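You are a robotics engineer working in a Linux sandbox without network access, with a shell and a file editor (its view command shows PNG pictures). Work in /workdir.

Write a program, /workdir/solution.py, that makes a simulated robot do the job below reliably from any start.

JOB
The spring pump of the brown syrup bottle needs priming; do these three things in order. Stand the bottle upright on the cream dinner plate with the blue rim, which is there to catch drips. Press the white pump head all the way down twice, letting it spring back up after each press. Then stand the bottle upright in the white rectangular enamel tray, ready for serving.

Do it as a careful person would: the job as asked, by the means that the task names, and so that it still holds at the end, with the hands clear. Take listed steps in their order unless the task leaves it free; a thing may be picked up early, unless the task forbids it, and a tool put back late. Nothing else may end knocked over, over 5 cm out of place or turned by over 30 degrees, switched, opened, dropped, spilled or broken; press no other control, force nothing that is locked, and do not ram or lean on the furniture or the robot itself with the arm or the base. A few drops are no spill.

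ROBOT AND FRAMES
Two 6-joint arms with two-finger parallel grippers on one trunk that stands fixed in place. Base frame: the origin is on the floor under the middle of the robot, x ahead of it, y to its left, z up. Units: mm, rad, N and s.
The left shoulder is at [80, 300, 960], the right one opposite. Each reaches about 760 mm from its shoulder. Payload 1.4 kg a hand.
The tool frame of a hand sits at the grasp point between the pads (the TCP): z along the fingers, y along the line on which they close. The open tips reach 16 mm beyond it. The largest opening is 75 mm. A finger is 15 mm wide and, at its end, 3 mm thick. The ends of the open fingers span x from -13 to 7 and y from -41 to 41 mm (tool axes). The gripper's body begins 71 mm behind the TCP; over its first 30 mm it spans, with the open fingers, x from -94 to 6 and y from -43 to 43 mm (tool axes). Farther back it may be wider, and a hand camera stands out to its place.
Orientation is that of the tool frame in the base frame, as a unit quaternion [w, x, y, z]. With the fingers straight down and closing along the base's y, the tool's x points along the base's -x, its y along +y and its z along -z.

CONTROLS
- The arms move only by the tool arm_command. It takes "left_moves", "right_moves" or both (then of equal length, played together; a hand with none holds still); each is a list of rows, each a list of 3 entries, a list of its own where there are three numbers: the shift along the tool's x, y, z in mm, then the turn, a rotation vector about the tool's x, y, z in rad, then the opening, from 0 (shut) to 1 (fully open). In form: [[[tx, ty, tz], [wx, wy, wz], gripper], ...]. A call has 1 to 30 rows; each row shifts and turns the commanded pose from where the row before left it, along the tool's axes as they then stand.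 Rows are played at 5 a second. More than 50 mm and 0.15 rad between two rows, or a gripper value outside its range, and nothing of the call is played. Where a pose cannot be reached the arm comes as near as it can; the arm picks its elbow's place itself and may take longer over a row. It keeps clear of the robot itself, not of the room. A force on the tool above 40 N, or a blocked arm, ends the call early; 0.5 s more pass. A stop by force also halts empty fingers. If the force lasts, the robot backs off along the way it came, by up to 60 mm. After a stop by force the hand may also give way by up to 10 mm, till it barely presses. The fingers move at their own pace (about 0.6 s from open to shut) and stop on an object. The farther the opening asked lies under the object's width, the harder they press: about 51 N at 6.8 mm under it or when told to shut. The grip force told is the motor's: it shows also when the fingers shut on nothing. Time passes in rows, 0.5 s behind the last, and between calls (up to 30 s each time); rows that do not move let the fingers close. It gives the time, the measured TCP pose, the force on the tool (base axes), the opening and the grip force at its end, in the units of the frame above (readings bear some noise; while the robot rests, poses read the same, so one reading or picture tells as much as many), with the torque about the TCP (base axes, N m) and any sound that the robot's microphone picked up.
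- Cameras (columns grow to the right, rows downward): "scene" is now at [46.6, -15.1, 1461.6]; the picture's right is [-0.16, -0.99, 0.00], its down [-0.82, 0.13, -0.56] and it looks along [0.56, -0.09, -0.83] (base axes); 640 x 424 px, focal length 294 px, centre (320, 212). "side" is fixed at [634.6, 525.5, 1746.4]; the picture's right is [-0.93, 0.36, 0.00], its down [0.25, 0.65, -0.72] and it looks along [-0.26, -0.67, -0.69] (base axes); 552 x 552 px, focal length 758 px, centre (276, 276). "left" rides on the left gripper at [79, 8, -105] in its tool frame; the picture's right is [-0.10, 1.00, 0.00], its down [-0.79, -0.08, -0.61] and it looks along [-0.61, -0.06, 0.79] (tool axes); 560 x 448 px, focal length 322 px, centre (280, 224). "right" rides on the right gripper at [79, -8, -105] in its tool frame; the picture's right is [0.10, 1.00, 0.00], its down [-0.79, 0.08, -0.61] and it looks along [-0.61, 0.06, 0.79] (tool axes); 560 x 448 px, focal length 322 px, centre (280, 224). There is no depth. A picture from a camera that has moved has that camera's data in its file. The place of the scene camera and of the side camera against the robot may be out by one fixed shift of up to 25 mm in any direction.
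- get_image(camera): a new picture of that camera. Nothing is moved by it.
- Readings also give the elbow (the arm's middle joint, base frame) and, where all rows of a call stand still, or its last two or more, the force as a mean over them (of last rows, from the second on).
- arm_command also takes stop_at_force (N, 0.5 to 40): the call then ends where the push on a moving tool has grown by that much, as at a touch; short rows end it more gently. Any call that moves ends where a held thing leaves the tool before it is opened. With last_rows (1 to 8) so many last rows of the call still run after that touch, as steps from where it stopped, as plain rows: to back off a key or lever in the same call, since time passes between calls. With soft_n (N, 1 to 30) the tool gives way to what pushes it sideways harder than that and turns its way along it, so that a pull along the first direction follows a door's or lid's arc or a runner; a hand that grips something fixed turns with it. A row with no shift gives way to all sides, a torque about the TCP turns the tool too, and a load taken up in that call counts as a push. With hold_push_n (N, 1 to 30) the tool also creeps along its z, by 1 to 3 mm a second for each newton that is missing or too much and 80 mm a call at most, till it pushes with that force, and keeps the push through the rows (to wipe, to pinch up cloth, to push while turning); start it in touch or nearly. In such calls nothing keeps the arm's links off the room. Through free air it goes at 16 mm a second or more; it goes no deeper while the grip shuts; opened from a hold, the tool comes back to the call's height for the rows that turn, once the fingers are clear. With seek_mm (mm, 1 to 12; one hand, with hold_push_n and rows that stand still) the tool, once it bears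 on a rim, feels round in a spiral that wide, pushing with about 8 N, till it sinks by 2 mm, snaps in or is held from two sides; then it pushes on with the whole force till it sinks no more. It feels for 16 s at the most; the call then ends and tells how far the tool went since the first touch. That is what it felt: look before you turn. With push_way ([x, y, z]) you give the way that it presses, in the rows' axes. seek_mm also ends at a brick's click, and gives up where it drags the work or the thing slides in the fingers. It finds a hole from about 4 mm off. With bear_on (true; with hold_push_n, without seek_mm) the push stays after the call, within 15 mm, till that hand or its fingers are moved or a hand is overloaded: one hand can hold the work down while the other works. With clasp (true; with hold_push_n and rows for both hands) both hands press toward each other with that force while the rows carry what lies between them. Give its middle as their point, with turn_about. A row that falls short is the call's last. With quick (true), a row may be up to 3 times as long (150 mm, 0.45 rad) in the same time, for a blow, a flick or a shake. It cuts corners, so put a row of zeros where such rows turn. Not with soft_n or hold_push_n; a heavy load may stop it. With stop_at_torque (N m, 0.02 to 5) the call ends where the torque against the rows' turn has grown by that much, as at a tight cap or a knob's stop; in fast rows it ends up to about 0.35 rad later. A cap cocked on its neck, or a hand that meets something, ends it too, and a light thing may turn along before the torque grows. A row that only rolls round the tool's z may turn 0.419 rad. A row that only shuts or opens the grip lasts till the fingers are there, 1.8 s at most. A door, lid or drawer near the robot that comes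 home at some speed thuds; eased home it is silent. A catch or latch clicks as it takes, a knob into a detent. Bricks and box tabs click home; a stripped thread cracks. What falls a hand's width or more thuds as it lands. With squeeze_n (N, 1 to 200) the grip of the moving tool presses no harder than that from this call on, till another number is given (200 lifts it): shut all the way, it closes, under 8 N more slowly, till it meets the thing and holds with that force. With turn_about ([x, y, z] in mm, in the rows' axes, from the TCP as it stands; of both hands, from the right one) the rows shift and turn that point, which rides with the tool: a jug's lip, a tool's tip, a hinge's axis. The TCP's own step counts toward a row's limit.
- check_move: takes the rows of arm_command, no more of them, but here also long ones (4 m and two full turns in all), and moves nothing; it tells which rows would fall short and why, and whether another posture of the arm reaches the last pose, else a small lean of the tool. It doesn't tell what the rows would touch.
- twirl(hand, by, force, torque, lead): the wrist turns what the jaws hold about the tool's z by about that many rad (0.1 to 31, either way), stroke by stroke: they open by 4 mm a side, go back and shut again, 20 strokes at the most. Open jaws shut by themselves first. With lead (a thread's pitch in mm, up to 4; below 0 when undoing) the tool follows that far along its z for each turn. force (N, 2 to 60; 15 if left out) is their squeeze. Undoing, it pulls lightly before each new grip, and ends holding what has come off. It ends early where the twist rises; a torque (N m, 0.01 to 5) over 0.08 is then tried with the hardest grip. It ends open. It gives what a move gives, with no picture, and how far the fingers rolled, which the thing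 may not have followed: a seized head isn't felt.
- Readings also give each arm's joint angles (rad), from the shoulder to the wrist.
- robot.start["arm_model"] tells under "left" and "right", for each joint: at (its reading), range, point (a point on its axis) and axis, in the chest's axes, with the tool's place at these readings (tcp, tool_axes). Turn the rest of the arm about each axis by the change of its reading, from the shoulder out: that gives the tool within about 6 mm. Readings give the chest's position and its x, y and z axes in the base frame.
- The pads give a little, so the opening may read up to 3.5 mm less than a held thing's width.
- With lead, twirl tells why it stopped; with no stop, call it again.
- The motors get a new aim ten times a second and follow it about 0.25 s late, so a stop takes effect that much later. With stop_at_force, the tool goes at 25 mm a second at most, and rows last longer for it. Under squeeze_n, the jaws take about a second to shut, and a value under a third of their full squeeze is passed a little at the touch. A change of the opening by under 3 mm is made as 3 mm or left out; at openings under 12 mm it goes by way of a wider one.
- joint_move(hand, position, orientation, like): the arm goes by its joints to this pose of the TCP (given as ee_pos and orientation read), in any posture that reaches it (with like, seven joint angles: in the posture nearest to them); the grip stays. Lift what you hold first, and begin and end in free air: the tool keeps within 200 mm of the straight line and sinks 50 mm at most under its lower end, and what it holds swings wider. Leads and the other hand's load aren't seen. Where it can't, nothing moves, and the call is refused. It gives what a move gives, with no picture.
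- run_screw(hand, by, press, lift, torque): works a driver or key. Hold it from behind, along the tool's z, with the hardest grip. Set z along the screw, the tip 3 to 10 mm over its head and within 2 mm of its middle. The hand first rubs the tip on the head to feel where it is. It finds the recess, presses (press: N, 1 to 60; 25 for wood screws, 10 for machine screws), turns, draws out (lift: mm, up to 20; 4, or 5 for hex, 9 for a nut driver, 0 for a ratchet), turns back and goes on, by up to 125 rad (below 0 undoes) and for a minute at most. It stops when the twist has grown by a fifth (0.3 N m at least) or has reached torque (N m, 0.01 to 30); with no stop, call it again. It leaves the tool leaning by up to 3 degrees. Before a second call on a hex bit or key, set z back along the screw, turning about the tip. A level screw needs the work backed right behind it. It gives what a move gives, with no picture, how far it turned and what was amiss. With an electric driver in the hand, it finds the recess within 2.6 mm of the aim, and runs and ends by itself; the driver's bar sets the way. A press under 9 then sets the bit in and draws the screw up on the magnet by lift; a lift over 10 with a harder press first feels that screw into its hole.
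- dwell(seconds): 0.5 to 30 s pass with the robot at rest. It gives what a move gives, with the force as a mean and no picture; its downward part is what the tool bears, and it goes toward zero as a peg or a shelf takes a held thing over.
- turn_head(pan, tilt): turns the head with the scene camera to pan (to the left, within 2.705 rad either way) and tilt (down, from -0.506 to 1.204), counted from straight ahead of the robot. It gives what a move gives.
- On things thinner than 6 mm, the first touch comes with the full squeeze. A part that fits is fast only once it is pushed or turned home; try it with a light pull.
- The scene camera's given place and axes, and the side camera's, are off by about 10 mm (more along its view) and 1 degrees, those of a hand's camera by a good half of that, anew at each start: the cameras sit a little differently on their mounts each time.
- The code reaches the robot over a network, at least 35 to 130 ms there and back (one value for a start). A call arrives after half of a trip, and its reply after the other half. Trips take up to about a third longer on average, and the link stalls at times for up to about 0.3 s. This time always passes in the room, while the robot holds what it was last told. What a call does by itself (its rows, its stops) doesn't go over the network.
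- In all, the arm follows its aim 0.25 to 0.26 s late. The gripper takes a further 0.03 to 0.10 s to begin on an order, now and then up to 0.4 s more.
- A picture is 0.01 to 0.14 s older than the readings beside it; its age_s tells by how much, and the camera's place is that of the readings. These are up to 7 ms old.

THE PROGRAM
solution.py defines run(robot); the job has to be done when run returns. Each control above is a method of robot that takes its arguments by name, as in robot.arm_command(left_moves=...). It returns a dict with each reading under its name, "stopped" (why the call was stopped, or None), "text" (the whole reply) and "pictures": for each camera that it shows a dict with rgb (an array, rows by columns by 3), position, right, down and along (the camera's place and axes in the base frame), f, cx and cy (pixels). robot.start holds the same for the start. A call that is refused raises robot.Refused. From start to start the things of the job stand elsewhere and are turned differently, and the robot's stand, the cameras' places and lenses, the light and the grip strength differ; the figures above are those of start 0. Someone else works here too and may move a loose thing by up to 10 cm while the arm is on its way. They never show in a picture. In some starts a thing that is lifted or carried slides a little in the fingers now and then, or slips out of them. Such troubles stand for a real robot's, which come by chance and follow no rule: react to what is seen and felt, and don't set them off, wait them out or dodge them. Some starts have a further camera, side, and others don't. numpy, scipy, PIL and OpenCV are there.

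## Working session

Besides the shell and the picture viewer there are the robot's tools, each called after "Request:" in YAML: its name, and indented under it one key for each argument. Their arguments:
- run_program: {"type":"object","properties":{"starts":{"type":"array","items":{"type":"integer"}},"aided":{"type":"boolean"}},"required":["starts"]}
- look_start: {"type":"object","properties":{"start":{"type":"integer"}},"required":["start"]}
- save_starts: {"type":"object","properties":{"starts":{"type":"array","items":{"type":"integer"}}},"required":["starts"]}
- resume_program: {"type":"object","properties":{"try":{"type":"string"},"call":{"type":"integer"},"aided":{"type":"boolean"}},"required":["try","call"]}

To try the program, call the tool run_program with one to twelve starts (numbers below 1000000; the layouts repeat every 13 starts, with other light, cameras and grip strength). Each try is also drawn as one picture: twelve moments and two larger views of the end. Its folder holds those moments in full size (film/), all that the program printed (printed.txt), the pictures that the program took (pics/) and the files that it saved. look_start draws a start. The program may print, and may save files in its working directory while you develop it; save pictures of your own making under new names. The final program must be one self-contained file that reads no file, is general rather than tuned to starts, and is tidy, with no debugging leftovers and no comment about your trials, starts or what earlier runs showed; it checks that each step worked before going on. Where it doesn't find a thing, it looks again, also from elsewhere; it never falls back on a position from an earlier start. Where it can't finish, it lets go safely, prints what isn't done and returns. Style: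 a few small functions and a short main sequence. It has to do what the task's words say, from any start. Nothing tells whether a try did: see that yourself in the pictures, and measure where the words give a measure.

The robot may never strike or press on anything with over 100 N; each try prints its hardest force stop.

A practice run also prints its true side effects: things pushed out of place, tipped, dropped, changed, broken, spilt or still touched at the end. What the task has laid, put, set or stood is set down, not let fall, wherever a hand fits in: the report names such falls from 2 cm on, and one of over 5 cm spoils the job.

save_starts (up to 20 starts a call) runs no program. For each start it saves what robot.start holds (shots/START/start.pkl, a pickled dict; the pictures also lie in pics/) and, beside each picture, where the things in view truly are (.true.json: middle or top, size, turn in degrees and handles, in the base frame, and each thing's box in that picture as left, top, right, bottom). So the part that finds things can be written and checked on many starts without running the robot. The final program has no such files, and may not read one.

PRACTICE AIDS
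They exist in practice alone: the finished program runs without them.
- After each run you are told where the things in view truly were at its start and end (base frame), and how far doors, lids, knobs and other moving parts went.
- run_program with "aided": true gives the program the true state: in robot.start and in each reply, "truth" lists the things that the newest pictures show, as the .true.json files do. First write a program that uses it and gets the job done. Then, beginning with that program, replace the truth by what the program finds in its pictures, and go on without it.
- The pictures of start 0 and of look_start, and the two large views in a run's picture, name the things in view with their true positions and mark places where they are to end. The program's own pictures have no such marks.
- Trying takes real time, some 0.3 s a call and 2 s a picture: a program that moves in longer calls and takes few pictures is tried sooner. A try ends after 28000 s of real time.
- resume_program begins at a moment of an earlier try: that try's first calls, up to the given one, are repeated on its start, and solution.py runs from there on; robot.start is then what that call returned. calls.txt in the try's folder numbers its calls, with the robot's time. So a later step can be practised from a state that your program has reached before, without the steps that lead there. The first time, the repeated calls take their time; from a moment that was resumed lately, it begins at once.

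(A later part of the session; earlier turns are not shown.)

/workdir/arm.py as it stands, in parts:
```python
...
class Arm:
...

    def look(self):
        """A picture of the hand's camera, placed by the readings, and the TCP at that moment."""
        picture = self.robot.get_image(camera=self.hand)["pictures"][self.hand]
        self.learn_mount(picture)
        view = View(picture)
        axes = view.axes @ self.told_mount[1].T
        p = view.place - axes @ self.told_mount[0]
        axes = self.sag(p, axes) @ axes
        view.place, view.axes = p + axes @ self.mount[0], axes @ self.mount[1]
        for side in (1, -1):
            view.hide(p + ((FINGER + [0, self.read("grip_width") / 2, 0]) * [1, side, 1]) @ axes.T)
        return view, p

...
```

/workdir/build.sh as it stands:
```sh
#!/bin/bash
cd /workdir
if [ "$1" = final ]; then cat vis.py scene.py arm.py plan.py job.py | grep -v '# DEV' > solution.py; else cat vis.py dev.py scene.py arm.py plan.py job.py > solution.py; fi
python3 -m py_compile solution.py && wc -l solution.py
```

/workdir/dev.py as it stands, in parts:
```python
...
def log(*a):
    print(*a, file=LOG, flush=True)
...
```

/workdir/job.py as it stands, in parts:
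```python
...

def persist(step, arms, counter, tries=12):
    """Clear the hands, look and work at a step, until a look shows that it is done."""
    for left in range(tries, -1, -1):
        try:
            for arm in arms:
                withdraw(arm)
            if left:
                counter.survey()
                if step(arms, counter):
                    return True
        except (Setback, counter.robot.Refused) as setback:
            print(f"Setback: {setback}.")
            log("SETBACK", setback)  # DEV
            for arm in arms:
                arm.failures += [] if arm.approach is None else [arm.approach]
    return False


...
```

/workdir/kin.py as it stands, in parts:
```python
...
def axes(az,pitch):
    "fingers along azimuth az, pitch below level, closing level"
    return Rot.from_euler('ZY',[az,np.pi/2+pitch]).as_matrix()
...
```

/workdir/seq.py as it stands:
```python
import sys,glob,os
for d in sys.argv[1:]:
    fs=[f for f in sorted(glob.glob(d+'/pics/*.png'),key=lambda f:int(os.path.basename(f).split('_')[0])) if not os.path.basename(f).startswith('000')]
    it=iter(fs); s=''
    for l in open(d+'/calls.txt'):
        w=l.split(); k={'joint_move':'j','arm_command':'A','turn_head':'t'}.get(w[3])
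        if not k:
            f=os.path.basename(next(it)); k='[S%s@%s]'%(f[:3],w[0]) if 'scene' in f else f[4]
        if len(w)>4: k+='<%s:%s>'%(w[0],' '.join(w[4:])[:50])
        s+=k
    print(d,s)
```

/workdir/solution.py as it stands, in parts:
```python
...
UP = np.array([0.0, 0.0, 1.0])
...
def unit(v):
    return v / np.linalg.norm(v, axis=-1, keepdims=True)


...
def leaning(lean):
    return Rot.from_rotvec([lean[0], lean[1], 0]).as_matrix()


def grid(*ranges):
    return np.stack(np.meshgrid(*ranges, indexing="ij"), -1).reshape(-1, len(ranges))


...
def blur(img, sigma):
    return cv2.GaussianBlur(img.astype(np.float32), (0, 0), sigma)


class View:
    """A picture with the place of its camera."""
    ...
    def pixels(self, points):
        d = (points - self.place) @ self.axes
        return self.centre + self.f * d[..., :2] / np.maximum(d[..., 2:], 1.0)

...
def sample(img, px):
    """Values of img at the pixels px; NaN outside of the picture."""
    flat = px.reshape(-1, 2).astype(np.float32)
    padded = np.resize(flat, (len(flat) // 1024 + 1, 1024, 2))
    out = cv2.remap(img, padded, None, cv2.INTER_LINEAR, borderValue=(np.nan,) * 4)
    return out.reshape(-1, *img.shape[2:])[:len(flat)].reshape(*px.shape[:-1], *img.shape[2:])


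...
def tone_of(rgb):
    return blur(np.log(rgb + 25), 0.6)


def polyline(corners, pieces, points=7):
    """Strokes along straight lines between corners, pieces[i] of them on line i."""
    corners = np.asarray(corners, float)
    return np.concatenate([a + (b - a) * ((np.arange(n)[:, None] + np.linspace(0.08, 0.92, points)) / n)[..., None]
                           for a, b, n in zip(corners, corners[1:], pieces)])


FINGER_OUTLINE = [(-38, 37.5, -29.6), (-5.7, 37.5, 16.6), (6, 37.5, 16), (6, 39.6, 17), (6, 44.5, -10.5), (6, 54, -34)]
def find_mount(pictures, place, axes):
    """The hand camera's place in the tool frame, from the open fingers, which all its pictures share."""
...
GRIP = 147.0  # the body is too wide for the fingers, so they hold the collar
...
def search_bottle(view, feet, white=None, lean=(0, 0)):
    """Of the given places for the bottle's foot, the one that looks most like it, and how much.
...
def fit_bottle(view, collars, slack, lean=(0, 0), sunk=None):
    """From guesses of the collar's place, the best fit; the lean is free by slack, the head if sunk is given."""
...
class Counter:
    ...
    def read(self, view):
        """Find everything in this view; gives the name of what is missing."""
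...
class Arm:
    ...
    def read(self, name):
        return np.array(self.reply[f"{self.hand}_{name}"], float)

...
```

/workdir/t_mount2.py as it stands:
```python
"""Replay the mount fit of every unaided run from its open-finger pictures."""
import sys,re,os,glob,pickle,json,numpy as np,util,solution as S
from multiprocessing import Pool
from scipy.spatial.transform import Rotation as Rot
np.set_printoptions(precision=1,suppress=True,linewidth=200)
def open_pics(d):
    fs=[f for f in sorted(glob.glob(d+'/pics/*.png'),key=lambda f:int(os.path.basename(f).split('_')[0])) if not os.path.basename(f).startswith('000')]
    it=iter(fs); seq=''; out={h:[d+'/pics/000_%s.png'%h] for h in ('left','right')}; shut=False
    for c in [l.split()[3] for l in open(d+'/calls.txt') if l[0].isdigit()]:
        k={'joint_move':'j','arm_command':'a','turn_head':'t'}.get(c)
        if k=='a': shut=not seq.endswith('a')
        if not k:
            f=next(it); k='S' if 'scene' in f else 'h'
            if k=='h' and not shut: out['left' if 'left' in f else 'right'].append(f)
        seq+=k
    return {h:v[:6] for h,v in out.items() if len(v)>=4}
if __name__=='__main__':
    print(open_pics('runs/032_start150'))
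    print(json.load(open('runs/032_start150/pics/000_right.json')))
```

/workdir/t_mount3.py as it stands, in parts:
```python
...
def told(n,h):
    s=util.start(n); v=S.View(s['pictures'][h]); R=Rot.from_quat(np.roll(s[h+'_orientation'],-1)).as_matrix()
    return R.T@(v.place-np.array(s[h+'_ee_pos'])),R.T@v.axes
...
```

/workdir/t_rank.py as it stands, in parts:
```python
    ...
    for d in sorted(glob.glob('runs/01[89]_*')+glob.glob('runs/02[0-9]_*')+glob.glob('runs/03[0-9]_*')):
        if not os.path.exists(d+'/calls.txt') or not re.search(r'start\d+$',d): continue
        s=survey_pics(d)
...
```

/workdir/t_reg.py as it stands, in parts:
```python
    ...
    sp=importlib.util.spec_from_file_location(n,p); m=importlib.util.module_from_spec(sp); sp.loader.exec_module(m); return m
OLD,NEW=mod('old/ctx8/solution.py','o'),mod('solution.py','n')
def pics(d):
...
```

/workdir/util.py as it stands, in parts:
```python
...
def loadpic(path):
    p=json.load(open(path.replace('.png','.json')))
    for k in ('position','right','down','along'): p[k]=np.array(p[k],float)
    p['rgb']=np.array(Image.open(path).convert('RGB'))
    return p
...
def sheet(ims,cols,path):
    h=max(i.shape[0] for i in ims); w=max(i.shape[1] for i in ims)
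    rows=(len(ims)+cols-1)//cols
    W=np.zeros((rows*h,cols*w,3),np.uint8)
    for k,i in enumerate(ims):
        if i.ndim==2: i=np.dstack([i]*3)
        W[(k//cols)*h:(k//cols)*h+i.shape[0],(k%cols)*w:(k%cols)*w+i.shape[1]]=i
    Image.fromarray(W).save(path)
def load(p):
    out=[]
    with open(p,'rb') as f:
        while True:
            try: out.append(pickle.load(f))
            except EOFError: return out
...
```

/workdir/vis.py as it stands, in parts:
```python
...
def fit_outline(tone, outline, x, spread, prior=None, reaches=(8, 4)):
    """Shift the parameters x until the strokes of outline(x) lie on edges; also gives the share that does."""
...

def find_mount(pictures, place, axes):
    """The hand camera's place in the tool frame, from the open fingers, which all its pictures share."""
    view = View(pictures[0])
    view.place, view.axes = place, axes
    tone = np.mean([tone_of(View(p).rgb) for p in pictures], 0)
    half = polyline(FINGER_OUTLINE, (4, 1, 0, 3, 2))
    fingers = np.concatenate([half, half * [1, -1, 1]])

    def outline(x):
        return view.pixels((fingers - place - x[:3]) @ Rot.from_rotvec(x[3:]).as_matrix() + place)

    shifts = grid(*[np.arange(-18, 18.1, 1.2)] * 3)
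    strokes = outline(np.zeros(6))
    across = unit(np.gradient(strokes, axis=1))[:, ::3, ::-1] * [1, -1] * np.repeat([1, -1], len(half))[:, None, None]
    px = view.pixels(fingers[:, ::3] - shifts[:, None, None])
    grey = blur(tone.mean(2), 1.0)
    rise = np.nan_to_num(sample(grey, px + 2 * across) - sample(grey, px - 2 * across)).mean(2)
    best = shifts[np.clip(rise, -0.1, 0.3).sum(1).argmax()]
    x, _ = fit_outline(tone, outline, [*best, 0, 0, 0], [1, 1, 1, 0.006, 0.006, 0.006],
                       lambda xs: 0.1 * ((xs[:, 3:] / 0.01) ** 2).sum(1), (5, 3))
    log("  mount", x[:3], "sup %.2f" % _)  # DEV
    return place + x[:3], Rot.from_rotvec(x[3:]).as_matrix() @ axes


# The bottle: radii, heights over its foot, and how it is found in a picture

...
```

View /workdir/m1.png

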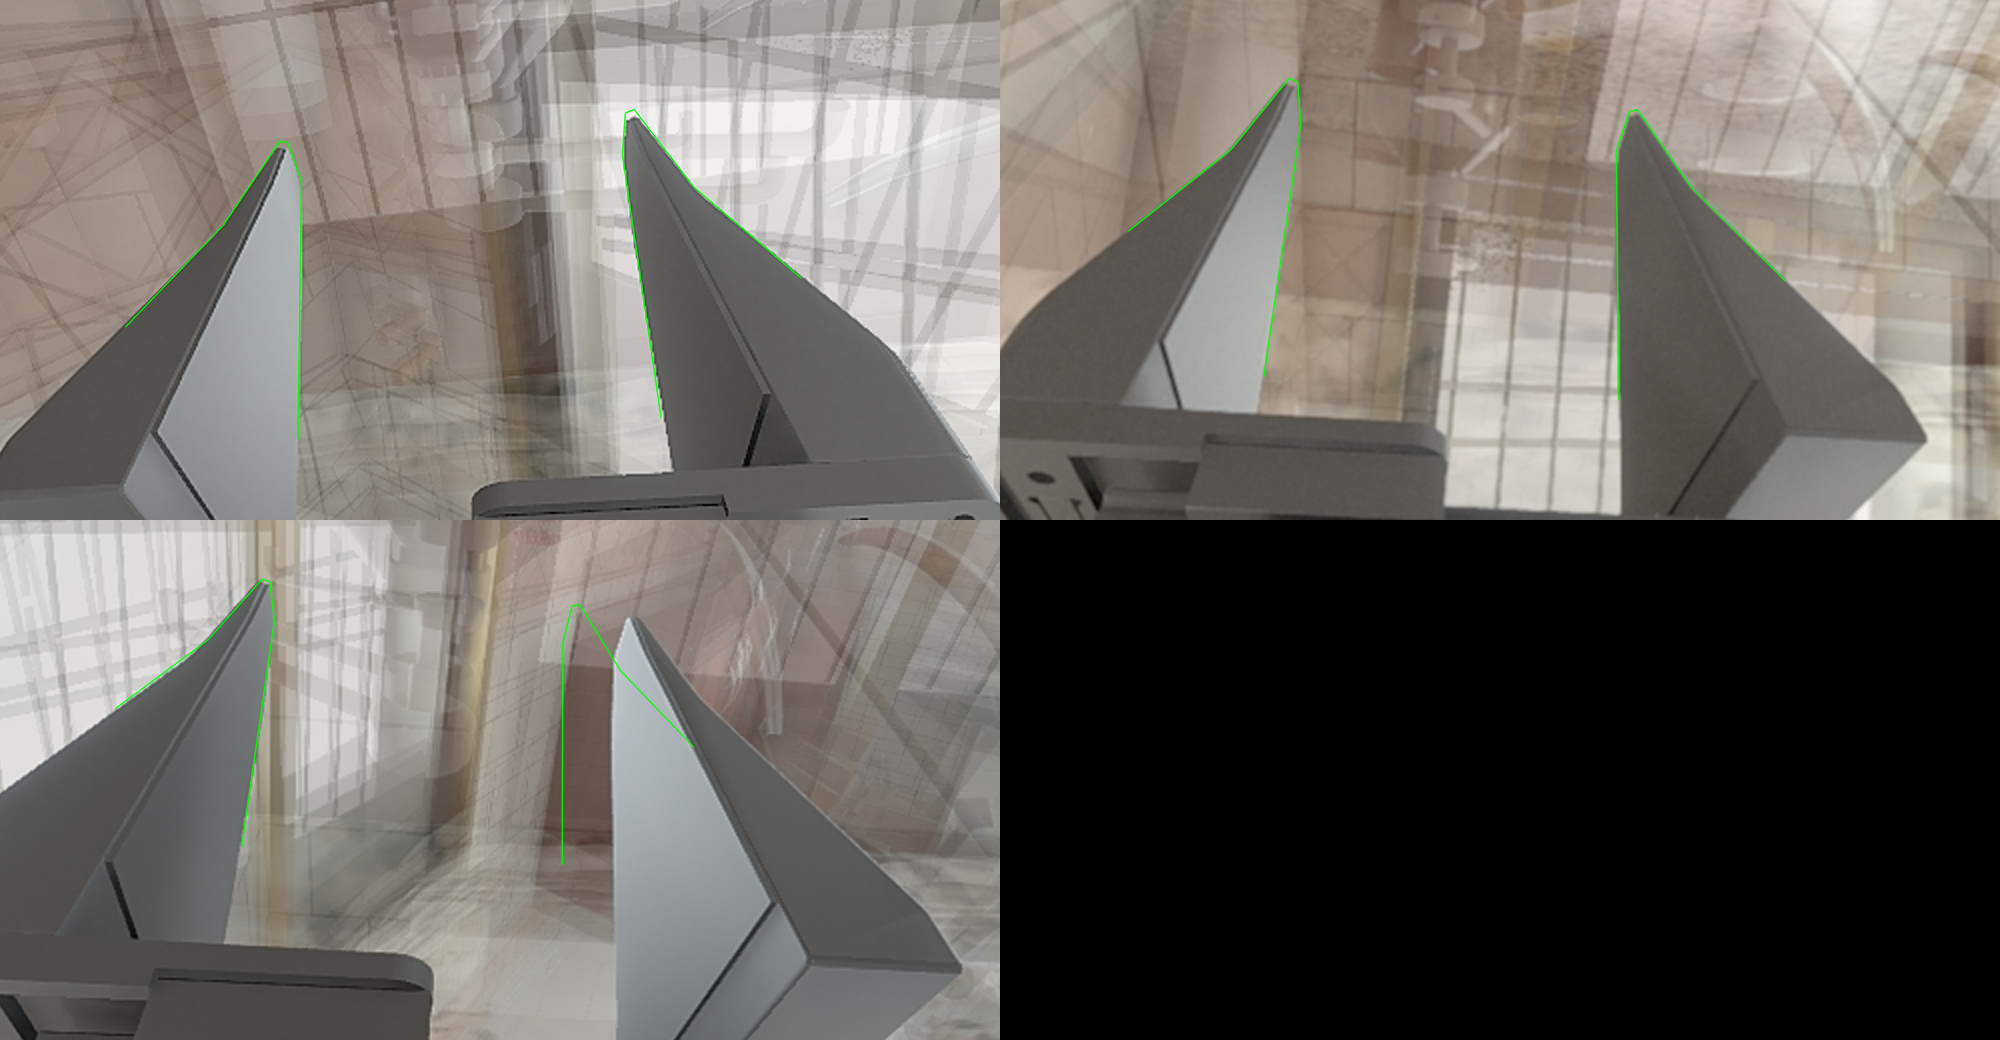

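```bash
cd /workdir && cat > t_mount4.py <<'E'
from t_mount2 import *
import cv2
from solution import *
NOM={'left':(np.array([79,8,-105.]),np.array([[-0.10,1,0],[-0.79,-0.08,-0.61],[-0.61,-0.06,0.79]]).T),'right':(np.array([79,-8,-105.]),np.array([[0.10,1,0],[-0.79,0.08,-0.61],[-0.61,0.06,0.79]]).T)}
NOM={h:(p,Rot.from_matrix(a).as_matrix()) for h,(p,a) in NOM.items()}
half = polyline(FINGER_OUTLINE, (4, 1, 0, 3, 2)); fingers = np.concatenate([half, half * [1, -1, 1]])
shifts = grid(*[np.arange(-18, 18.1, 1.2)] * 3)
def cases():
    out=[]
    for d in sorted(glob.glob('runs/01[6-9]_*')+glob.glob('runs/0[23][0-9]_*')):
        if not os.path.exists(d+'/calls.txt') or not re.search(r'start\d+$',d): continue
        try: o=open_pics(d)
        except StopIteration: continue
        out+=[(d[5:],h,fs) for h,fs in o.items() if os.path.exists(fs[0])]
    return out
def one(c):
    d,h,fs=c; P=[util.loadpic(f) for f in fs]; place,axes=NOM[h]
    fits=[find_mount(P[:k],place,axes)[0]-place for k in range(4,len(P)+1)]; true=np.median(fits,0)
    view=View(P[0]); view.place,view.axes=place,axes
    across = unit(np.gradient(view.pixels(fingers), axis=1))[:, ::3, ::-1] * [1, -1] * np.repeat([1, -1], len(half))[:, None, None]
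    px = view.pixels(fingers[:, ::3] - shifts[:, None, None]); rises=[]; ins=[]
    for p in P:
        grey=blur(tone_of(View(p).rgb).mean(2),1.0); a=sample(grey,px-2*across)
        rises.append(np.nan_to_num(sample(grey,px+2*across)-a).mean(2)); ins.append(np.nan_to_num(np.ptp(a,axis=2)))
    rises,ins=np.array(rises),np.array(ins); off=np.linalg.norm(shifts-true,axis=1); res={}
    cap=lambda v,k:abs(v)/(abs(v)+k); pr=(shifts**2).sum(1)/100
    for k in range(4,len(P)+1):
        r,i=rises[:k],ins[:k]
        V={'A':np.clip(r.mean(0),-0.1,0.3).mean(1)/0.3,'B':np.minimum(abs(r.mean(0)),0.3).mean(1)/0.3,'C':cap(r,0.15).mean((0,2)),'D':np.sort(cap(r,0.15),0)[1].mean(1),'Dmin':cap(r,0.15).min(0).mean(1),
           'Dmed':np.median(cap(r,0.15),0).mean(1),'I':-cap(i,0.1).mean((0,2))}
        V['C+I']=V['C']+V['I']; V['A+I']=V['A']+V['I']; V['D+I']=V['D']+V['I']; V['C+I/2']=V['C']+V['I']/2; V['A+C+I']=(V['A']+V['C'])/2+V['I']
        V['Cin']=cap(np.maximum(abs(r)-i,0),0.15).mean((0,2))
        for n,s in V.items():
            for w in (0,0.02): 
                t=s-w*pr; res.setdefault((n,w),[]).append((t[off<3].max()-t[off>8].max(),off[t.argmax()]))
    return d,h,fits,res
if __name__=='__main__':
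    C=cases(); print(len(C),flush=True)
    with Pool(2) as p: R=p.map(one,C,1)
    pickle.dump(R,open('mount4.pkl','wb'))
E
cat > t_mount5.py <<'E'
import pickle,numpy as np
np.set_printoptions(precision=2,suppress=True,linewidth=200)
R=pickle.load(open('mount4.pkl','rb')); T=np.array([np.median(r[2],0) for r in R]); print('true std',T.std(0),'mean',T.mean(0),'max',abs(T).max(0),np.sort(np.linalg.norm(T,axis=1))[-6:])
for d,h,f,_ in R:
    if np.ptp(f,axis=0).max()>2.5: print(d,h,np.array(f).tolist())
for key in R[0][3]:
    M=[(m,o,r[0]+r[1][0]) for r in R for m,o in r[3][key]]; a=np.array([m[:2] for m in M])
    print('%-14s'%str(key),np.percentile(a[:,0],[0,0.5,1,5,50]),'off max',np.sort(a[:,1])[-4:],sorted(M)[0][2])
E
time timeout 575 python3 t_mount4.py && python3 t_mount5.py
```

```text
204
true std [5.08 3.97 5.22] mean [-0.09  0.26  1.09] max [15.31 11.54 17.33] [15.23 15.4  16.21 17.44 19.26 24.41]
017_start10 left [[-7.026424262454981, 1.7438376378434963, 7.557165544218705], [-5.177702554073022, 2.6979258814350597, 7.374257100970439], [-7.783393384645208, 2.0175532984887585, 7.48050497605243]]
026_start113 right [[-0.7034972723050572, 2.1560490394833804, -2.7847123385682835], [-1.6135539484053254, 2.797465859715982, -1.2087232021392964], [-1.277842237848887, 2.3467125261362565, -0.28159696616546626]]
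030_start126 right [[-0.6031870916272339, -4.447836298299727, -5.4357043060891215], [-0.7197530204247897, -4.0105164361917875, -5.325850856997803], [-2.0296653796047366, -3.3441782947456566, -2.5358318536086983]]
('A', 0)       [-0.11 -0.07 -0.06 -0.03  0.09] off max [7.24 7.43 8.16 8.16] 030_start135r
('A', 0.02)    [-0.11 -0.1  -0.06 -0.02  0.12] off max [12.49 29.66 29.66 29.66] 026_start118r
('B', 0)       [-0.1  -0.05 -0.01  0.06  0.18] off max [24.79 25.47 26.05 29.96] 026_start118r
('B', 0.02)    [-0.21 -0.04  0.02  0.07  0.19] off max [23.85 24.79 24.79 24.79] 026_start118r
('C', 0)       [-0.14  0.02  0.06  0.09  0.14] off max [ 3.04 24.79 24.79 24.79] 026_start118r
('C', 0.02)    [-0.25  0.03  0.08  0.09  0.15] off max [ 3.04 24.79 24.79 24.79] 026_start118r
('D', 0)       [-0.22  0.02  0.06  0.08  0.15] off max [ 4.18 24.79 24.79 25.76] 026_start118r
('D', 0.02)    [-0.32  0.03  0.05  0.09  0.16] off max [ 4.18 24.79 24.79 24.79] 026_start118r
('Dmin', 0)    [-0.23 -0.01 -0.    0.04  0.1 ] off max [25.76 25.76 25.76 26.38] 026_start118r
('Dmin', 0.02) [-0.32 -0.02  0.02  0.05  0.11] off max [ 4.47 25.76 25.76 25.76] 026_start118r
('Dmed', 0)    [-0.14 -0.01  0.03  0.08  0.15] off max [24.79 24.79 24.79 25.06] 026_start118r
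('Dmed', 0.02) [-0.24  0.    0.04  0.09  0.16] off max [ 3.38 24.79 24.79 24.79] 026_start118r
('I', 0)       [-0.12 -0.11 -0.1  -0.08 -0.05] off max [36.08 39.07 39.07 40.97] 026_start118r
('I', 0.02)    [-0.19 -0.09 -0.08 -0.05 -0.02] off max [25.34 27.21 27.21 27.21] 026_start118r
('C+I', 0)     [-0.19  0.03  0.06  0.09  0.15] off max [ 4.26 25.76 25.76 25.76] 026_start118r
('C+I', 0.02)  [-0.3   0.04  0.07  0.11  0.17] off max [ 4.26 25.76 25.76 25.76] 026_start118r
('A+I', 0)     [-0.11 -0.1  -0.09 -0.06  0.11] off max [ 9.81 30.66 30.66 30.66] 031_start137r
('A+I', 0.02)  [-0.17 -0.11 -0.1  -0.04  0.12] off max [ 9.81 30.66 30.66 30.66] 026_start118r
('D+I', 0)     [-0.28  0.03  0.05  0.08  0.16] off max [ 5.18 25.76 25.76 25.76] 026_start118r
('D+I', 0.02)  [-0.37  0.04  0.06  0.09  0.18] off max [ 5.18 25.76 25.76 25.76] 026_start118r
('C+I/2', 0)   [-0.16  0.05  0.08  0.1   0.15] off max [ 4.26 25.76 25.76 25.76] 026_start118r
('C+I/2', 0.02) [-0.27  0.03  0.08  0.11  0.16] off max [ 4.26 25.76 25.76 25.76] 026_start118r
('A+C+I', 0)   [-0.08 -0.03 -0.02  0.03  0.13] off max [ 7.83 25.76 25.76 25.76] 026_start118r
('A+C+I', 0.02) [-0.19 -0.02 -0.01  0.04  0.14] off max [ 7.83 25.76 25.76 25.76] 026_start118r
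('Cin', 0)     [-0.19  0.04  0.06  0.09  0.16] off max [ 4.54 25.76 25.76 25.76] 026_start118r
('Cin', 0.02)  [-0.31  0.01  0.05  0.1   0.17] off max [ 4.54 25.76 25.76 25.76] 026_start118r
real	2m46.699s
user	5m3.178s
sys	0m24.396s
```

```bash
cd /workdir && cp solution.py old/ctx8/solution_v3.py && python3 - <<'E'
v=open('vis.py').read()
a=v.index('def find_mount'); b=v.index('# The bottle: radii')
print(v[a:b])
new='''def find_mount(pictures, place, axes):
    """The hand camera's place in the tool frame, from the edges of the open fingers, which all its pictures share."""
    view = View(pictures[0])
    view.place, view.axes = place, axes
    tones = [tone_of(View(p).rgb) for p in pictures]
    half = polyline(FINGER_OUTLINE, (4, 1, 0, 3, 2))
    fingers = np.concatenate([half, half * [1, -1, 1]])

    def outline(x):
        return view.pixels((fingers - place - x[:3]) @ Rot.from_rotvec(x[3:]).as_matrix() + place)

    shifts = grid(*[np.arange(-18, 18.1, 1.2)] * 3)
    across = 2 * unit(np.gradient(view.pixels(fingers), axis=1))[:, ::3, ::-1] * [1, -1]
    px = view.pixels(fingers[:, ::3] - shifts[:, None, None])
    steps = np.array([abs(np.nan_to_num(sample(grey, px + across) - sample(grey, px - across)).mean(2))
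                      for grey in (blur(tone.mean(2), 1.0) for tone in tones)])
    best = shifts[np.argmax((steps / (steps + 0.15)).mean((0, 2)) - 1e-4 * (shifts ** 2).sum(1))]
    x, _ = fit_outline(np.mean(tones, 0), outline, [*best, 0, 0, 0], [1, 1, 1, 0.006, 0.006, 0.006],
                       lambda xs: 0.1 * ((xs[:, 3:] / 0.01) ** 2).sum(1), (5, 3))
    log("  mount", x[:3], "sup %.2f" % _)  # DEV
    return place + x[:3], Rot.from_rotvec(x[3:]).as_matrix() @ axes


'''
open('vis.py','w').write(v[:a]+new+v[b:])
E
./build.sh final; cp mount4.pkl mount4_old.pkl; time timeout 575 python3 t_mount4.py && python3 t_mount5.py | grep -v "^('[BID]"
cat > t_mount6.py <<'E'
from t_mount4 import *
O,N=(pickle.load(open(f,'rb')) for f in ('mount4_old.pkl','mount4.pkl')); C={(d,h):fs for d,h,fs in cases()}
D=sorted(((np.linalg.norm(np.subtract(o[2],n[2]),axis=1).max(),o[0],o[1],o[2][-1],n[2][-1]) for o,n in zip(O,N)),key=lambda r:-r[0])
print(np.percentile([r[0] for r in D],[50,90,95])); [print('%.1f'%r[0],*r[1:]) for r in D[:8]]
big=sorted(D,key=lambda r:-np.linalg.norm(r[4]))[:2]; ims=[]
import importlib.util
sp=importlib.util.spec_from_file_location('o','old/ctx8/solution.py'); OLD=importlib.util.module_from_spec(sp); sp.loader.exec_module(OLD)
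for _,d,h,_,_ in D[:3]+big+[(0,'032_start150','right',0,0)]:
    P=[util.loadpic(f) for f in C[d,h]]; v=View(P[0]); im=np.clip(255*(np.mean([q['rgb'] for q in P],0)/255)**0.6,0,255).astype(np.uint8); im=cv2.resize(im,None,fx=1.6,fy=1.6,interpolation=cv2.INTER_CUBIC)
    for f,col in ((OLD.find_mount,(255,0,0)),(find_mount,(0,255,0))):
        v.place,v.axes=f(P,*(NOM[h] if '150' not in d else __import__('t_mount3').told(150,h)))
        for sg in (1,-1): cv2.polylines(im,[np.int32((1.6*v.pixels(np.array(FINGER_OUTLINE)*[1,sg,1])+.3)*16)],False,col,1,cv2.LINE_AA,4)
    t=np.ascontiguousarray(im[200:600,130:760]); cv2.putText(t,d+h[0],(4,20),0,0.6,(255,255,0),2); ims.append(t)
util.sheet(ims,3,'m1.png')
E
python3 t_mount6.py
```

```text
def find_mount(pictures, place, axes):
    """The hand camera's place in the tool frame, from the open fingers, which all its pictures share."""
    view = View(pictures[0])
    view.place, view.axes = place, axes
    tone = np.mean([tone_of(View(p).rgb) for p in pictures], 0)
    half = polyline(FINGER_OUTLINE, (4, 1, 0, 3, 2))
    fingers = np.concatenate([half, half * [1, -1, 1]])

    def outline(x):
        return view.pixels((fingers - place - x[:3]) @ Rot.from_rotvec(x[3:]).as_matrix() + place)

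    shifts = grid(*[np.arange(-18, 18.1, 1.2)] * 3)
    strokes = outline(np.zeros(6))
    across = unit(np.gradient(strokes, axis=1))[:, ::3, ::-1] * [1, -1] * np.repeat([1, -1], len(half))[:, None, None]
    px = view.pixels(fingers[:, ::3] - shifts[:, None, None])
    grey = blur(tone.mean(2), 1.0)
    rise = np.nan_to_num(sample(grey, px + 2 * across) - sample(grey, px - 2 * across)).mean(2)
    best = shifts[np.clip(rise, -0.1, 0.3).sum(1).argmax()]
    x, _ = fit_outline(tone, outline, [*best, 0, 0, 0], [1, 1, 1, 0.006, 0.006, 0.006],
                       lambda xs: 0.1 * ((xs[:, 3:] / 0.01) ** 2).sum(1), (5, 3))
    log("  mount", x[:3], "sup %.2f" % _)  # DEV
    return place + x[:3], Rot.from_rotvec(x[3:]).as_matrix() @ axes



1099 solution.py
204
true std [4.97 3.89 5.12] mean [-0.11  0.3   0.99] max [15.46 10.81 13.81] [14.58 14.66 15.36 15.95 17.21 19.4 ]
025_start109 right [[-3.963992014252355, 1.68182518933141, 2.5637929716234993], [-2.795711301479443, 2.456690935490162, -0.22675921848679081], [-3.5322827334521776, 1.753580094121598, 1.3112891636798594]]
('A', 0)       [-0.19 -0.16 -0.14 -0.05  0.09] off max [10.83 24.62 24.62 24.62] 018_start10l
('A', 0.02)    [-0.17 -0.14 -0.13 -0.04  0.11] off max [10.45 10.83 10.83 11.77] 031_start142l
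('C', 0)       [0.03 0.06 0.07 0.09 0.14] off max [3.37 3.69 3.69 3.69] 027_start115r
('C', 0.02)    [0.04 0.07 0.08 0.09 0.15] off max [3.19 3.69 3.69 3.69] 027_start115r
('C+I', 0)     [0.04 0.05 0.06 0.09 0.15] off max [4.24 4.42 4.42 6.21] 018_start2r
('C+I', 0.02)  [0.04 0.06 0.07 0.1  0.16] off max [4.09 4.24 4.42 4.42] 031_start142l
('A+I', 0)     [-0.26 -0.19 -0.14 -0.07  0.09] off max [9.36 9.96 9.96 9.96] 018_start10l
('A+I', 0.02)  [-0.23 -0.21 -0.13 -0.06  0.11] off max [8.44 9.36 9.36 9.96] 018_start10l
('C+I/2', 0)   [0.06 0.08 0.08 0.1  0.15] off max [3.77 4.09 4.09 4.09] 027_start115r
('C+I/2', 0.02) [0.06 0.06 0.08 0.11 0.16] off max [3.69 3.77 4.09 4.09] 031_start142l
('A+C+I', 0)   [-0.11 -0.07 -0.04  0.01  0.12] off max [7.05 7.05 7.05 7.72] 018_start10l
('A+C+I', 0.02) [-0.09 -0.07 -0.03  0.03  0.14] off max [7.05 7.05 7.72 8.44] 031_start142l
('Cin', 0)     [0.06 0.06 0.06 0.09 0.16] off max [4.45 4.58 4.58 4.58] 027_start115r
('Cin', 0.02)  [0.03 0.05 0.06 0.1  0.17] off max [4.58 4.58 4.58 4.81] 027_start115r
[0.6 1.5 2.1]
26.0 026_start118 right [ 13.7 -10.5 -18.7] [ 0.2 -3.8  2.4]
3.5 030_start132 left [-0.6 -3.4 -1.6] [-0.4 -3.7 -4.4]
3.1 030_start126 right [-2.  -3.3 -2.5] [-0.6 -3.7 -5.3]
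3.1 020_start36 left [11.1  1.4 -3.4] [10.8  1.4 -4.7]
3.0 018_start10 left [-7.1  1.8  6.9] [-5.9  2.1  4.2]
2.9 017_start10 left [-7.8  2.   7.5] [-6.6  2.2  4.9]
2.8 019_start4 right [-2.4 -2.  -6.8] [-1.6 -1.6 -7. ]
2.6 023_start6 right [-1.2 -4.9  1.7] [-1.1 -5.4  1.3]
real	3m55.950s
user	7m4.168s
sys	0m38.909s
```

View /workdir/m1.png

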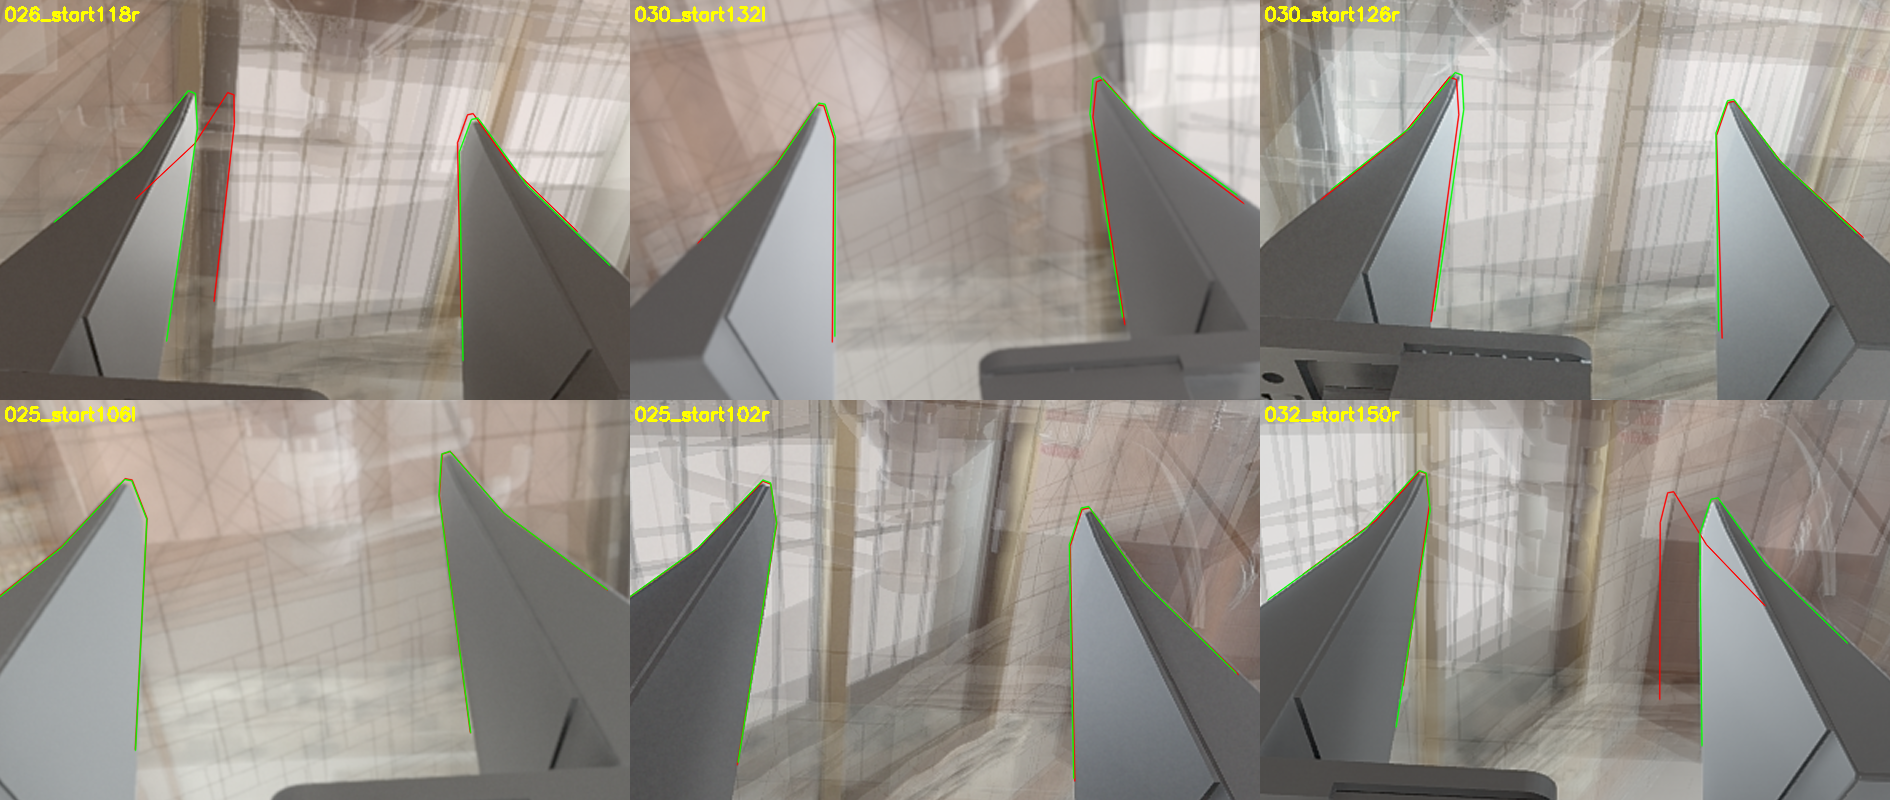

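```bash
cd /workdir && python3 - <<'E'
a=open('arm.py').read()
old=a[a.index('    def look(self):'):]
print(old)
j=open('job.py').read(); print(j[j.index('def persist'):])
E
python3 t_story.py runs/032_start*; python3 seq.py runs/032_start149 runs/032_start154 runs/032_start156; cat t_strokes.py
```

```text
    def look(self):
        """A picture of the hand's camera, placed by the readings, and the TCP at that moment."""
        picture = self.robot.get_image(camera=self.hand)["pictures"][self.hand]
        self.learn_mount(picture)
        view = View(picture)
        axes = view.axes @ self.told_mount[1].T
        p = view.place - axes @ self.told_mount[0]
        axes = self.sag(p, axes) @ axes
        view.place, view.axes = p + axes @ self.mount[0], axes @ self.mount[1]
        for side in (1, -1):
            view.hide(p + ((FINGER + [0, self.read("grip_width") / 2, 0]) * [1, side, 1]) @ axes.T)
        return view, p

    def straighten(self, lean):
        """Take note that an upright thing seemed to lean so in the last picture."""
        self.lean = self.lean - rotation("Z", -self.joints(self.p, self.az, self.pitch)[0]) @ [*lean, 0]

def persist(step, arms, counter, tries=12):
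    """Clear the hands, look and work at a step, until a look shows that it is done."""
    for left in range(tries, -1, -1):
        try:
            for arm in arms:
                withdraw(arm)
            if left:
                counter.survey()
                if step(arms, counter):
                    return True
        except (Setback, counter.robot.Refused) as setback:
            print(f"Setback: {setback}.")
            log("SETBACK", setback)  # DEV
            for arm in arms:
                arm.failures += [] if arm.approach is None else [arm.approach]
    return False


def run(robot):
    dev_start(robot)  # DEV
    arms, counter = [Arm(robot, hand) for hand in SIDE], Counter(robot)
    steps = {"stand the bottle on the plate": stand_on_plate, "press the pump twice": prime,
             "stand the bottle in the tray": stand_in_tray}
    for done, step in enumerate(steps.values()):
        if not persist(step, arms, counter):
            print("Not done:", "; ".join(list(steps)[done:]))
            return
    print("The bottle is primed and stands in the tray.")

032_start148 carry>plate; PRESSx2(off 7, nozzle -13); carry+slide+slide+slide>tray
032_start149 abort(moved 50); carry; carry>plate; PRESSx2(off 14, nozzle -21); carry>tray
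032_start150 abort(moved 0); abort(moved 5); carry>plate; abort(moved 19); abort(moved 1); abort(moved 12); abort(moved 4); abort(moved 11); abort(moved 0); abort(moved 8); abort(moved 5); abort(moved 10); abort(moved 6); abort(moved 2)
032_start151 abort(moved 58); carry+slide>plate; carry+slide>plate; PRESSx2(off 18, nozzle -15); carry>tray
032_start152 abort(moved 0); abort(moved 0); carry+slide>plate; PRESSx2(off 14, nozzle -16); carry+slide; carry+slide>tray
032_start153 carry>plate; PRESSx2(off 15, nozzle -19); carry>tray
032_start154 carry>plate; carry>plate; PRESSx1(off 15, nozzle -22); PRESSx1(off 16, nozzle -23); carry; carry>tray
032_start155 carry>plate; PRESSx2(off 18, nozzle -25); carry+slide>tray
032_start156 carry+slide; abort(moved 102); carry>plate; PRESSx2(off 14, nozzle -19); carry>tray
032_start157 carry; carry>plate; PRESSx2(off 13, nozzle -16); carry; carry>tray
032_start158 abort(moved 53); carry+slide>plate; carry>plate; PRESSx2(off 22, nozzle -29); carry+slide; carry>tray
032_start159 abort(moved 0); carry>plate; PRESSx2(off 14, nozzle -20); carry>tray
runs/032_start149 jjt[S004@4]rjrjrjjrjjrrjAAjjjj[S027@24]ljljljjjljjljjljlAjjjjjjjjjjjjjjjjjjjjjj[S074@65]jjjjjjjjjjjjAAjjjjjj[S098@86]jjjrjjrjjrjjrjrjrjrjrjrjrAjjjjjjjjjjjjjjjjj[S147@130]jjjjjjjjjjjAAjjjjjj[S169@150][S170@151]jjjrAjjjrjjrjjrjrjrjrjrjrjrjrjrjrjrjjjjjjrjrjrjrjrjrjrjrjrjrjrjrjrjrjjjjjrjAAjjjjj[S259@234][S260@235]jjjrjjjrjjrjrjrAjjjjjjjjjjjjjjjjjjjjjjjjjj[S306@278]jjj[S310@282]jjjjjjjjjjjjAAjjjjjj[S332@303]
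runs/032_start154 jjt[S004@4]rjrjjrjjrjjrjrjrAjjjjjjjjjjjjjjjjjjjjjj[S050@44]jjjjjjjjjjjjAAjjjjjj[S074@65]jjjrjjrjjrjrjrAjjjjjjjjjjjjj[S107@94]jj[S110@97]jj[S113@100]jjjjjjjjjjjjAAjjjjjj[S137@121][S138@122]jjjrAjjrjjrjjrjrjrjrjrjrjrjrjrjrjrjrjjAAjjjjjj[S190@169]jjjrAjjjrjjrjjrjrjrjrjrjrjrjrjrjrjrjrjjAAjjjjjj[S242@217][S243@218]jjjrjjjrjjrjrjrAjjjjjjjjjjjjjjjjjjjj[S282@255]jjjjjjjjjjjjAAjjjjjj[S304@276]ljljjljjljjljjljljlAjjjjjjjjjjjjjjjjjjjjjjjjj[S352@322]jjjjjjjjjjjjAAjjjjjj[S374@343]
runs/032_start156 jjt[S004@4]ljljjljjljjljjljlAjjjjjjljjjjjjjjjjjjjjjjjjjjjjjj[S061@54]jjjjjjjjjjjAAjjjjjj[S084@74]rjrjjrjjjrjjrrjAAjjjjjj[S112@98]jjjrjjjrjjrjjrjrAjjjjjjjjjjjjjjjjjjj[S154@135]jj[S157@138]jj[S160@141]jjjjjjjjjjjAAjjjjjj[S182@161][S183@162]jjjrAjjrjjrjjrjrjrjrjrjrjrjrjrjrjrjrjrjjjjjjrjrjrjrjrjrjrjrjrjrjrjrjrjrjrjrjjjjjjrjAAjjjjj[S280@253][S281@254]jjjrjjrjjrjrjrAjjjjjjjjjjjjjjjjjjjjjjjjjjj[S327@297]jj[S330@300]jjjjjjjjjjjAAjjjjjj[S351@320]
"""Montage of the hand camera's pictures at the top and the bottom of each press, and just after it."""
import sys,json,glob,os,numpy as np,cv2
rows=[]
for d in sys.argv[2:]:
    fs=[f for f in sorted(glob.glob(d+'/pics/*.json'),key=lambda f:int(os.path.basename(f).split('_')[0])) if 'side' not in f]
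    P=[np.array(json.load(open(f))['position']) for f in fs]
    runs,cur=[],[0]
    for i in range(1,len(fs)):
        step=P[i]-P[i-1]
        if 'scene' not in fs[i] and np.linalg.norm(step[:2])<9 and -12<step[2]<2.5: cur.append(i)
        else: runs.append(cur); cur=[i]
    runs=[r for r in runs+[cur] if len(r)>=6 and P[r[0]][2]-P[r[-1]][2]>12]
    print(d,[(len(r),round(P[r[0]][2]-P[r[-1]][2])) for r in runs])
    tiles=[]
    for r in runs:
        nxt=next(i for i in range(r[-1]+1,len(fs)) if 'scene' not in fs[i])
        for i,tag in ((r[-1],'bottom'),(nxt,'after' if nxt==r[-1]+1 else 'later')):
            im=cv2.imread(fs[i][:-4]+'png'); h,w=im.shape[:2]
            c=im[int(h*.10):int(h*.50),int(w*.33):int(w*.67)][::-1,::-1]
            c=(255*(c/255.)**0.9).astype(np.uint8)
            c=cv2.resize(c,(158,150),interpolation=cv2.INTER_AREA)
            cv2.putText(c,'%s %s'%(d.split('start')[1],tag),(3,144),0,0.5,(0,255,255),1)
            tiles.append(c)
    rows.append(np.hstack(tiles))
W=max(r.shape[1] for r in rows)
cv2.imwrite(sys.argv[1],np.vstack([np.pad(r,((0,0),(0,W-r.shape[1]),(0,0))) for r in rows]))
```

```bash
cd /workdir && python3 - <<'E'
a=open('arm.py').read()
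a+='''
    def note_setback(self):
        """If this hand was at work: avoid the way it came, and find its camera's place anew with fresh pictures."""
        if self.approach is not None:
            self.failures.append(self.approach)
            self.open_pictures = self.open_pictures[::2]
'''
a=a.replace('''[*lean, 0]


    def note_setback''','''[*lean, 0]

    def note_setback''')
open('arm.py','w').write(a)
j=open('job.py').read()
j=j.replace('''                arm.failures += [] if arm.approach is None else [arm.approach]
''','''                arm.note_setback()
''')
open('job.py','w').write(j)
E
./build.sh final; grep -n -B6 -A12 "def note_setback" solution.py; python3 t_strokes.py m1.png runs/032_start14[89] runs/032_start15[1-9]
```

```text
1105 solution.py
664-        return view, p
665-
666-    def straighten(self, lean):
667-        """Take note that an upright thing seemed to lean so in the last picture."""
668-        self.lean = self.lean - rotation("Z", -self.joints(self.p, self.az, self.pitch)[0]) @ [*lean, 0]
669-
670:    def note_setback(self):
671-        """If this hand was at work: avoid the way it came, and find its camera's place anew with fresh pictures."""
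672-        if self.approach is not None:
673-            self.failures.append(self.approach)
674-            self.open_pictures = self.open_pictures[::2]
675-
676-
677-# Planning: which hand comes from where. Azimuths are counted in TURNS steps round the upright.
678-
679-TURNS = 72
680-AZIMUTHS = np.arange(TURNS) * 2 * np.pi / TURNS
681-CARRY_PITCHES, PRESS_PITCHES = np.radians([0, 7, 14, 21]), np.radians([10, 15, 20, 25, 30, 37, 45, 53])
682-LOOK_PITCH, STANDOFFS = 0.35, (190, 160, 130, 100)
runs/032_start148 [(14, 32), (11, 24)]
runs/032_start149 [(11, 32), (10, 30)]
runs/032_start151 [(14, 23), (12, 25)]
runs/032_start152 [(15, 30), (13, 31)]
runs/032_start153 [(12, 21), (11, 28)]
runs/032_start154 [(12, 34), (12, 31)]
runs/032_start155 [(13, 35), (16, 36)]
runs/032_start156 [(13, 26), (13, 30)]
runs/032_start157 [(11, 32), (13, 34)]
runs/032_start158 [(11, 33), (12, 32)]
runs/032_start159 [(10, 29), (11, 29)]
```

View /workdir/m1.png

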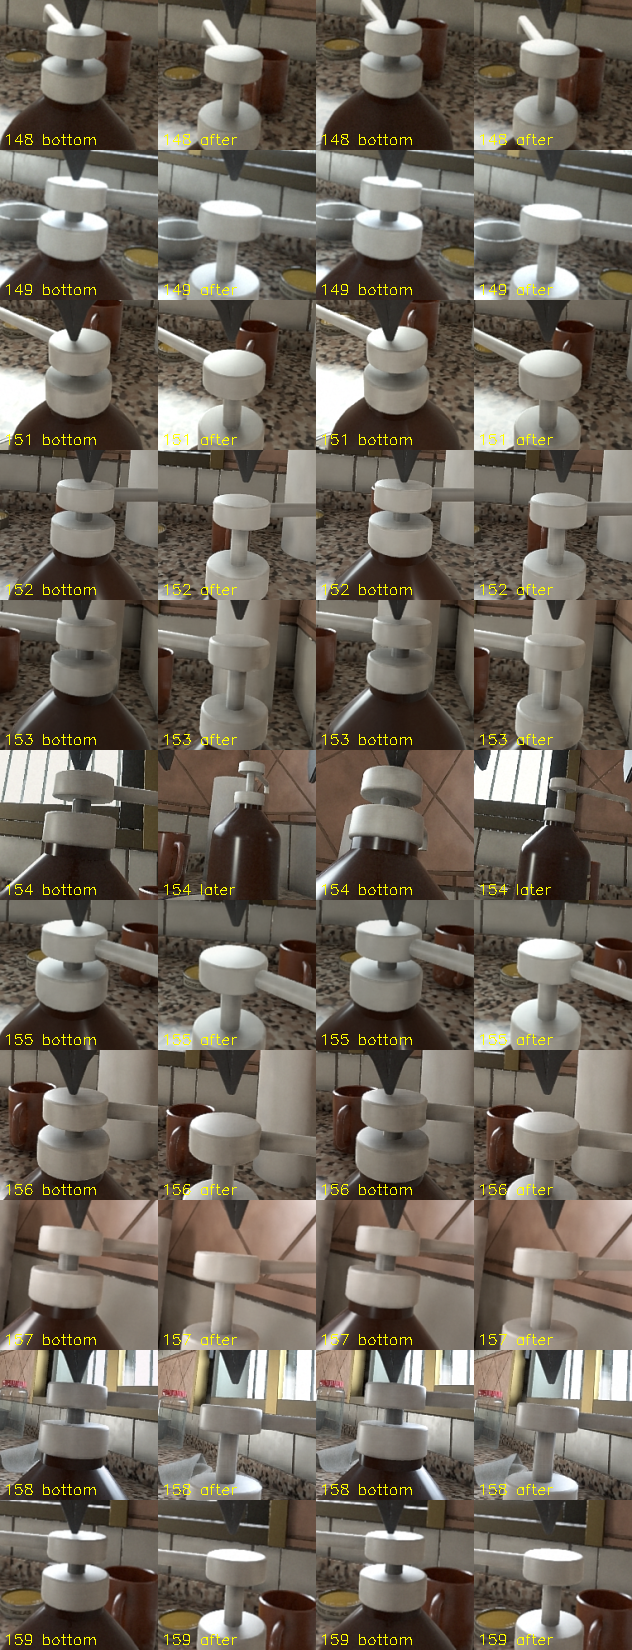

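```bash
cd /workdir && cat t_depth.py | head -40; cat > t_sunk.py <<'E'
"""How far the pump head has sunk in the last pictures of each press, measured on the bottle alone."""
import sys,json,glob,os,numpy as np,util
from solution import *
from multiprocessing import Pool
def one(d):
    fs=[f for f in sorted(glob.glob(d+'/pics/*.json'),key=lambda f:int(os.path.basename(f).split('_')[0])) if 'side' not in f]
    P=[np.array(json.load(open(f))['position']) for f in fs]; runs,cur=[],[0]
    for i in range(1,len(fs)):
        step=P[i]-P[i-1]
        if 'scene' not in fs[i] and np.linalg.norm(step[:2])<9 and -12<step[2]<2.5: cur.append(i)
        else: runs.append(cur); cur=[i]
    out=d[5:]
    for r in [r for r in runs+[cur] if len(r)>=6 and P[r[0]][2]-P[r[-1]][2]>12]:
        v=View(util.loadpic(fs[r[1]][:-4]+'png')); h='left' if 'left' in fs[r[1]] else 'right'
        tcp=v.place+v.axes@np.array([0,-1,131.]); best=None
        for lean in grid([-0.08,0,0.08],[-0.08,0,0.08]):
            foot,_=search_bottle(v,tcp-(GRIP+55)*UP+grid(*[np.arange(-40,41,4.)]*3),90,lean); f=fit_bottle(v,[foot+GRIP*leaning(lean)[:,2]],0.08,lean,0.0)
            best=f if best is None or f.support>best.support else best
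        S=[]
        for i in r[1:]:
            v=View(util.loadpic(fs[i][:-4]+'png'))
            best=max((fit_bottle(v,[best.collar],0.03,best.lean,s) for s in (max(best.sunk,0),min(best.sunk+4,16))),key=lambda f:f.support); S.append(best.sunk)
        out+='  | '+' '.join('%.1f'%s for s in S[-5:])+' (sup %.2f)'%best.support
    return out
with Pool(2) as p: print('\n'.join(p.map(one,sys.argv[1:],1)))
E
python3 t_sunk.py runs/032_start154 runs/032_start157 runs/032_start158 runs/031_start141
```

```text
import re,glob,numpy as np
np.set_printoptions(precision=1,suppress=True,linewidth=200)
A=[]
for d in sorted(glob.glob('runs/01[89]_start*')+glob.glob('runs/02*_start*')):
    cur=[]
    for l in open(d+'/log.txt'):
        m=re.match(r'\s+(\d+) [lr] t .* pi (-?\d+) err .* load (-?[\d.]+)',l)
        if m: p,load=np.radians(int(m[2])),float(m[3]); continue
        m=re.match(r'\s+sight (\d+) \[(.*?)\] jump.*sunk (\S+) sup (\S+).*pump (\S+)',l)
        if m and load<0 and float(m[4])>0.45: cur.append((load,float(m[2].split()[2])+41.7+16*np.sin(p)+6*np.cos(p),float(m[3]),float(m[5])))
        if 'STROKES' in l and cur:
            a=np.array(cur); cur=[]
            z=a[a[:,0]>=-4.5]
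            for r in a[a[:,3]>12]: A.append((r[1]-r[3],r[1]-z[-1,1]-r[3],r[1]-np.median(a[:3,1])-r[3],r[2]-r[3]))
A=np.array(A); print(len(A)); 
for k,n in enumerate(('abs','rel4','relmed','sunk')): print(n,np.percentile(A[:,k],[0,2,10,50,90,98,100]))
032_start154  | 8.0 9.7 12.5 15.2 15.1 (sup 0.63)  | 8.5 10.1 12.4 14.2 14.6 (sup 0.65)
032_start157  | 8.7 11.8 14.7 15.1 15.2 (sup 0.63)  | 8.3 11.7 14.5 15.2 15.0 (sup 0.63)
032_start158  | 9.5 13.6 13.5 14.6 14.0 (sup 0.64)  | 9.5 11.1 15.4 14.9 14.6 (sup 0.64)
031_start141  | 2.1 5.1 13.1 6.7 -4.5 (sup 0.26)  | 9.9 11.4 14.5 15.0 14.8 (sup 0.69)
```

```bash
cd /workdir && ./build.sh final && awk 'length>120{print FILENAME": "FNR": "length}' solution.py; grep -c "DEV\|truth" solution.py; cp solution.py old/ctx8/solution_v4.py
```

```text
1105 solution.py
0
```

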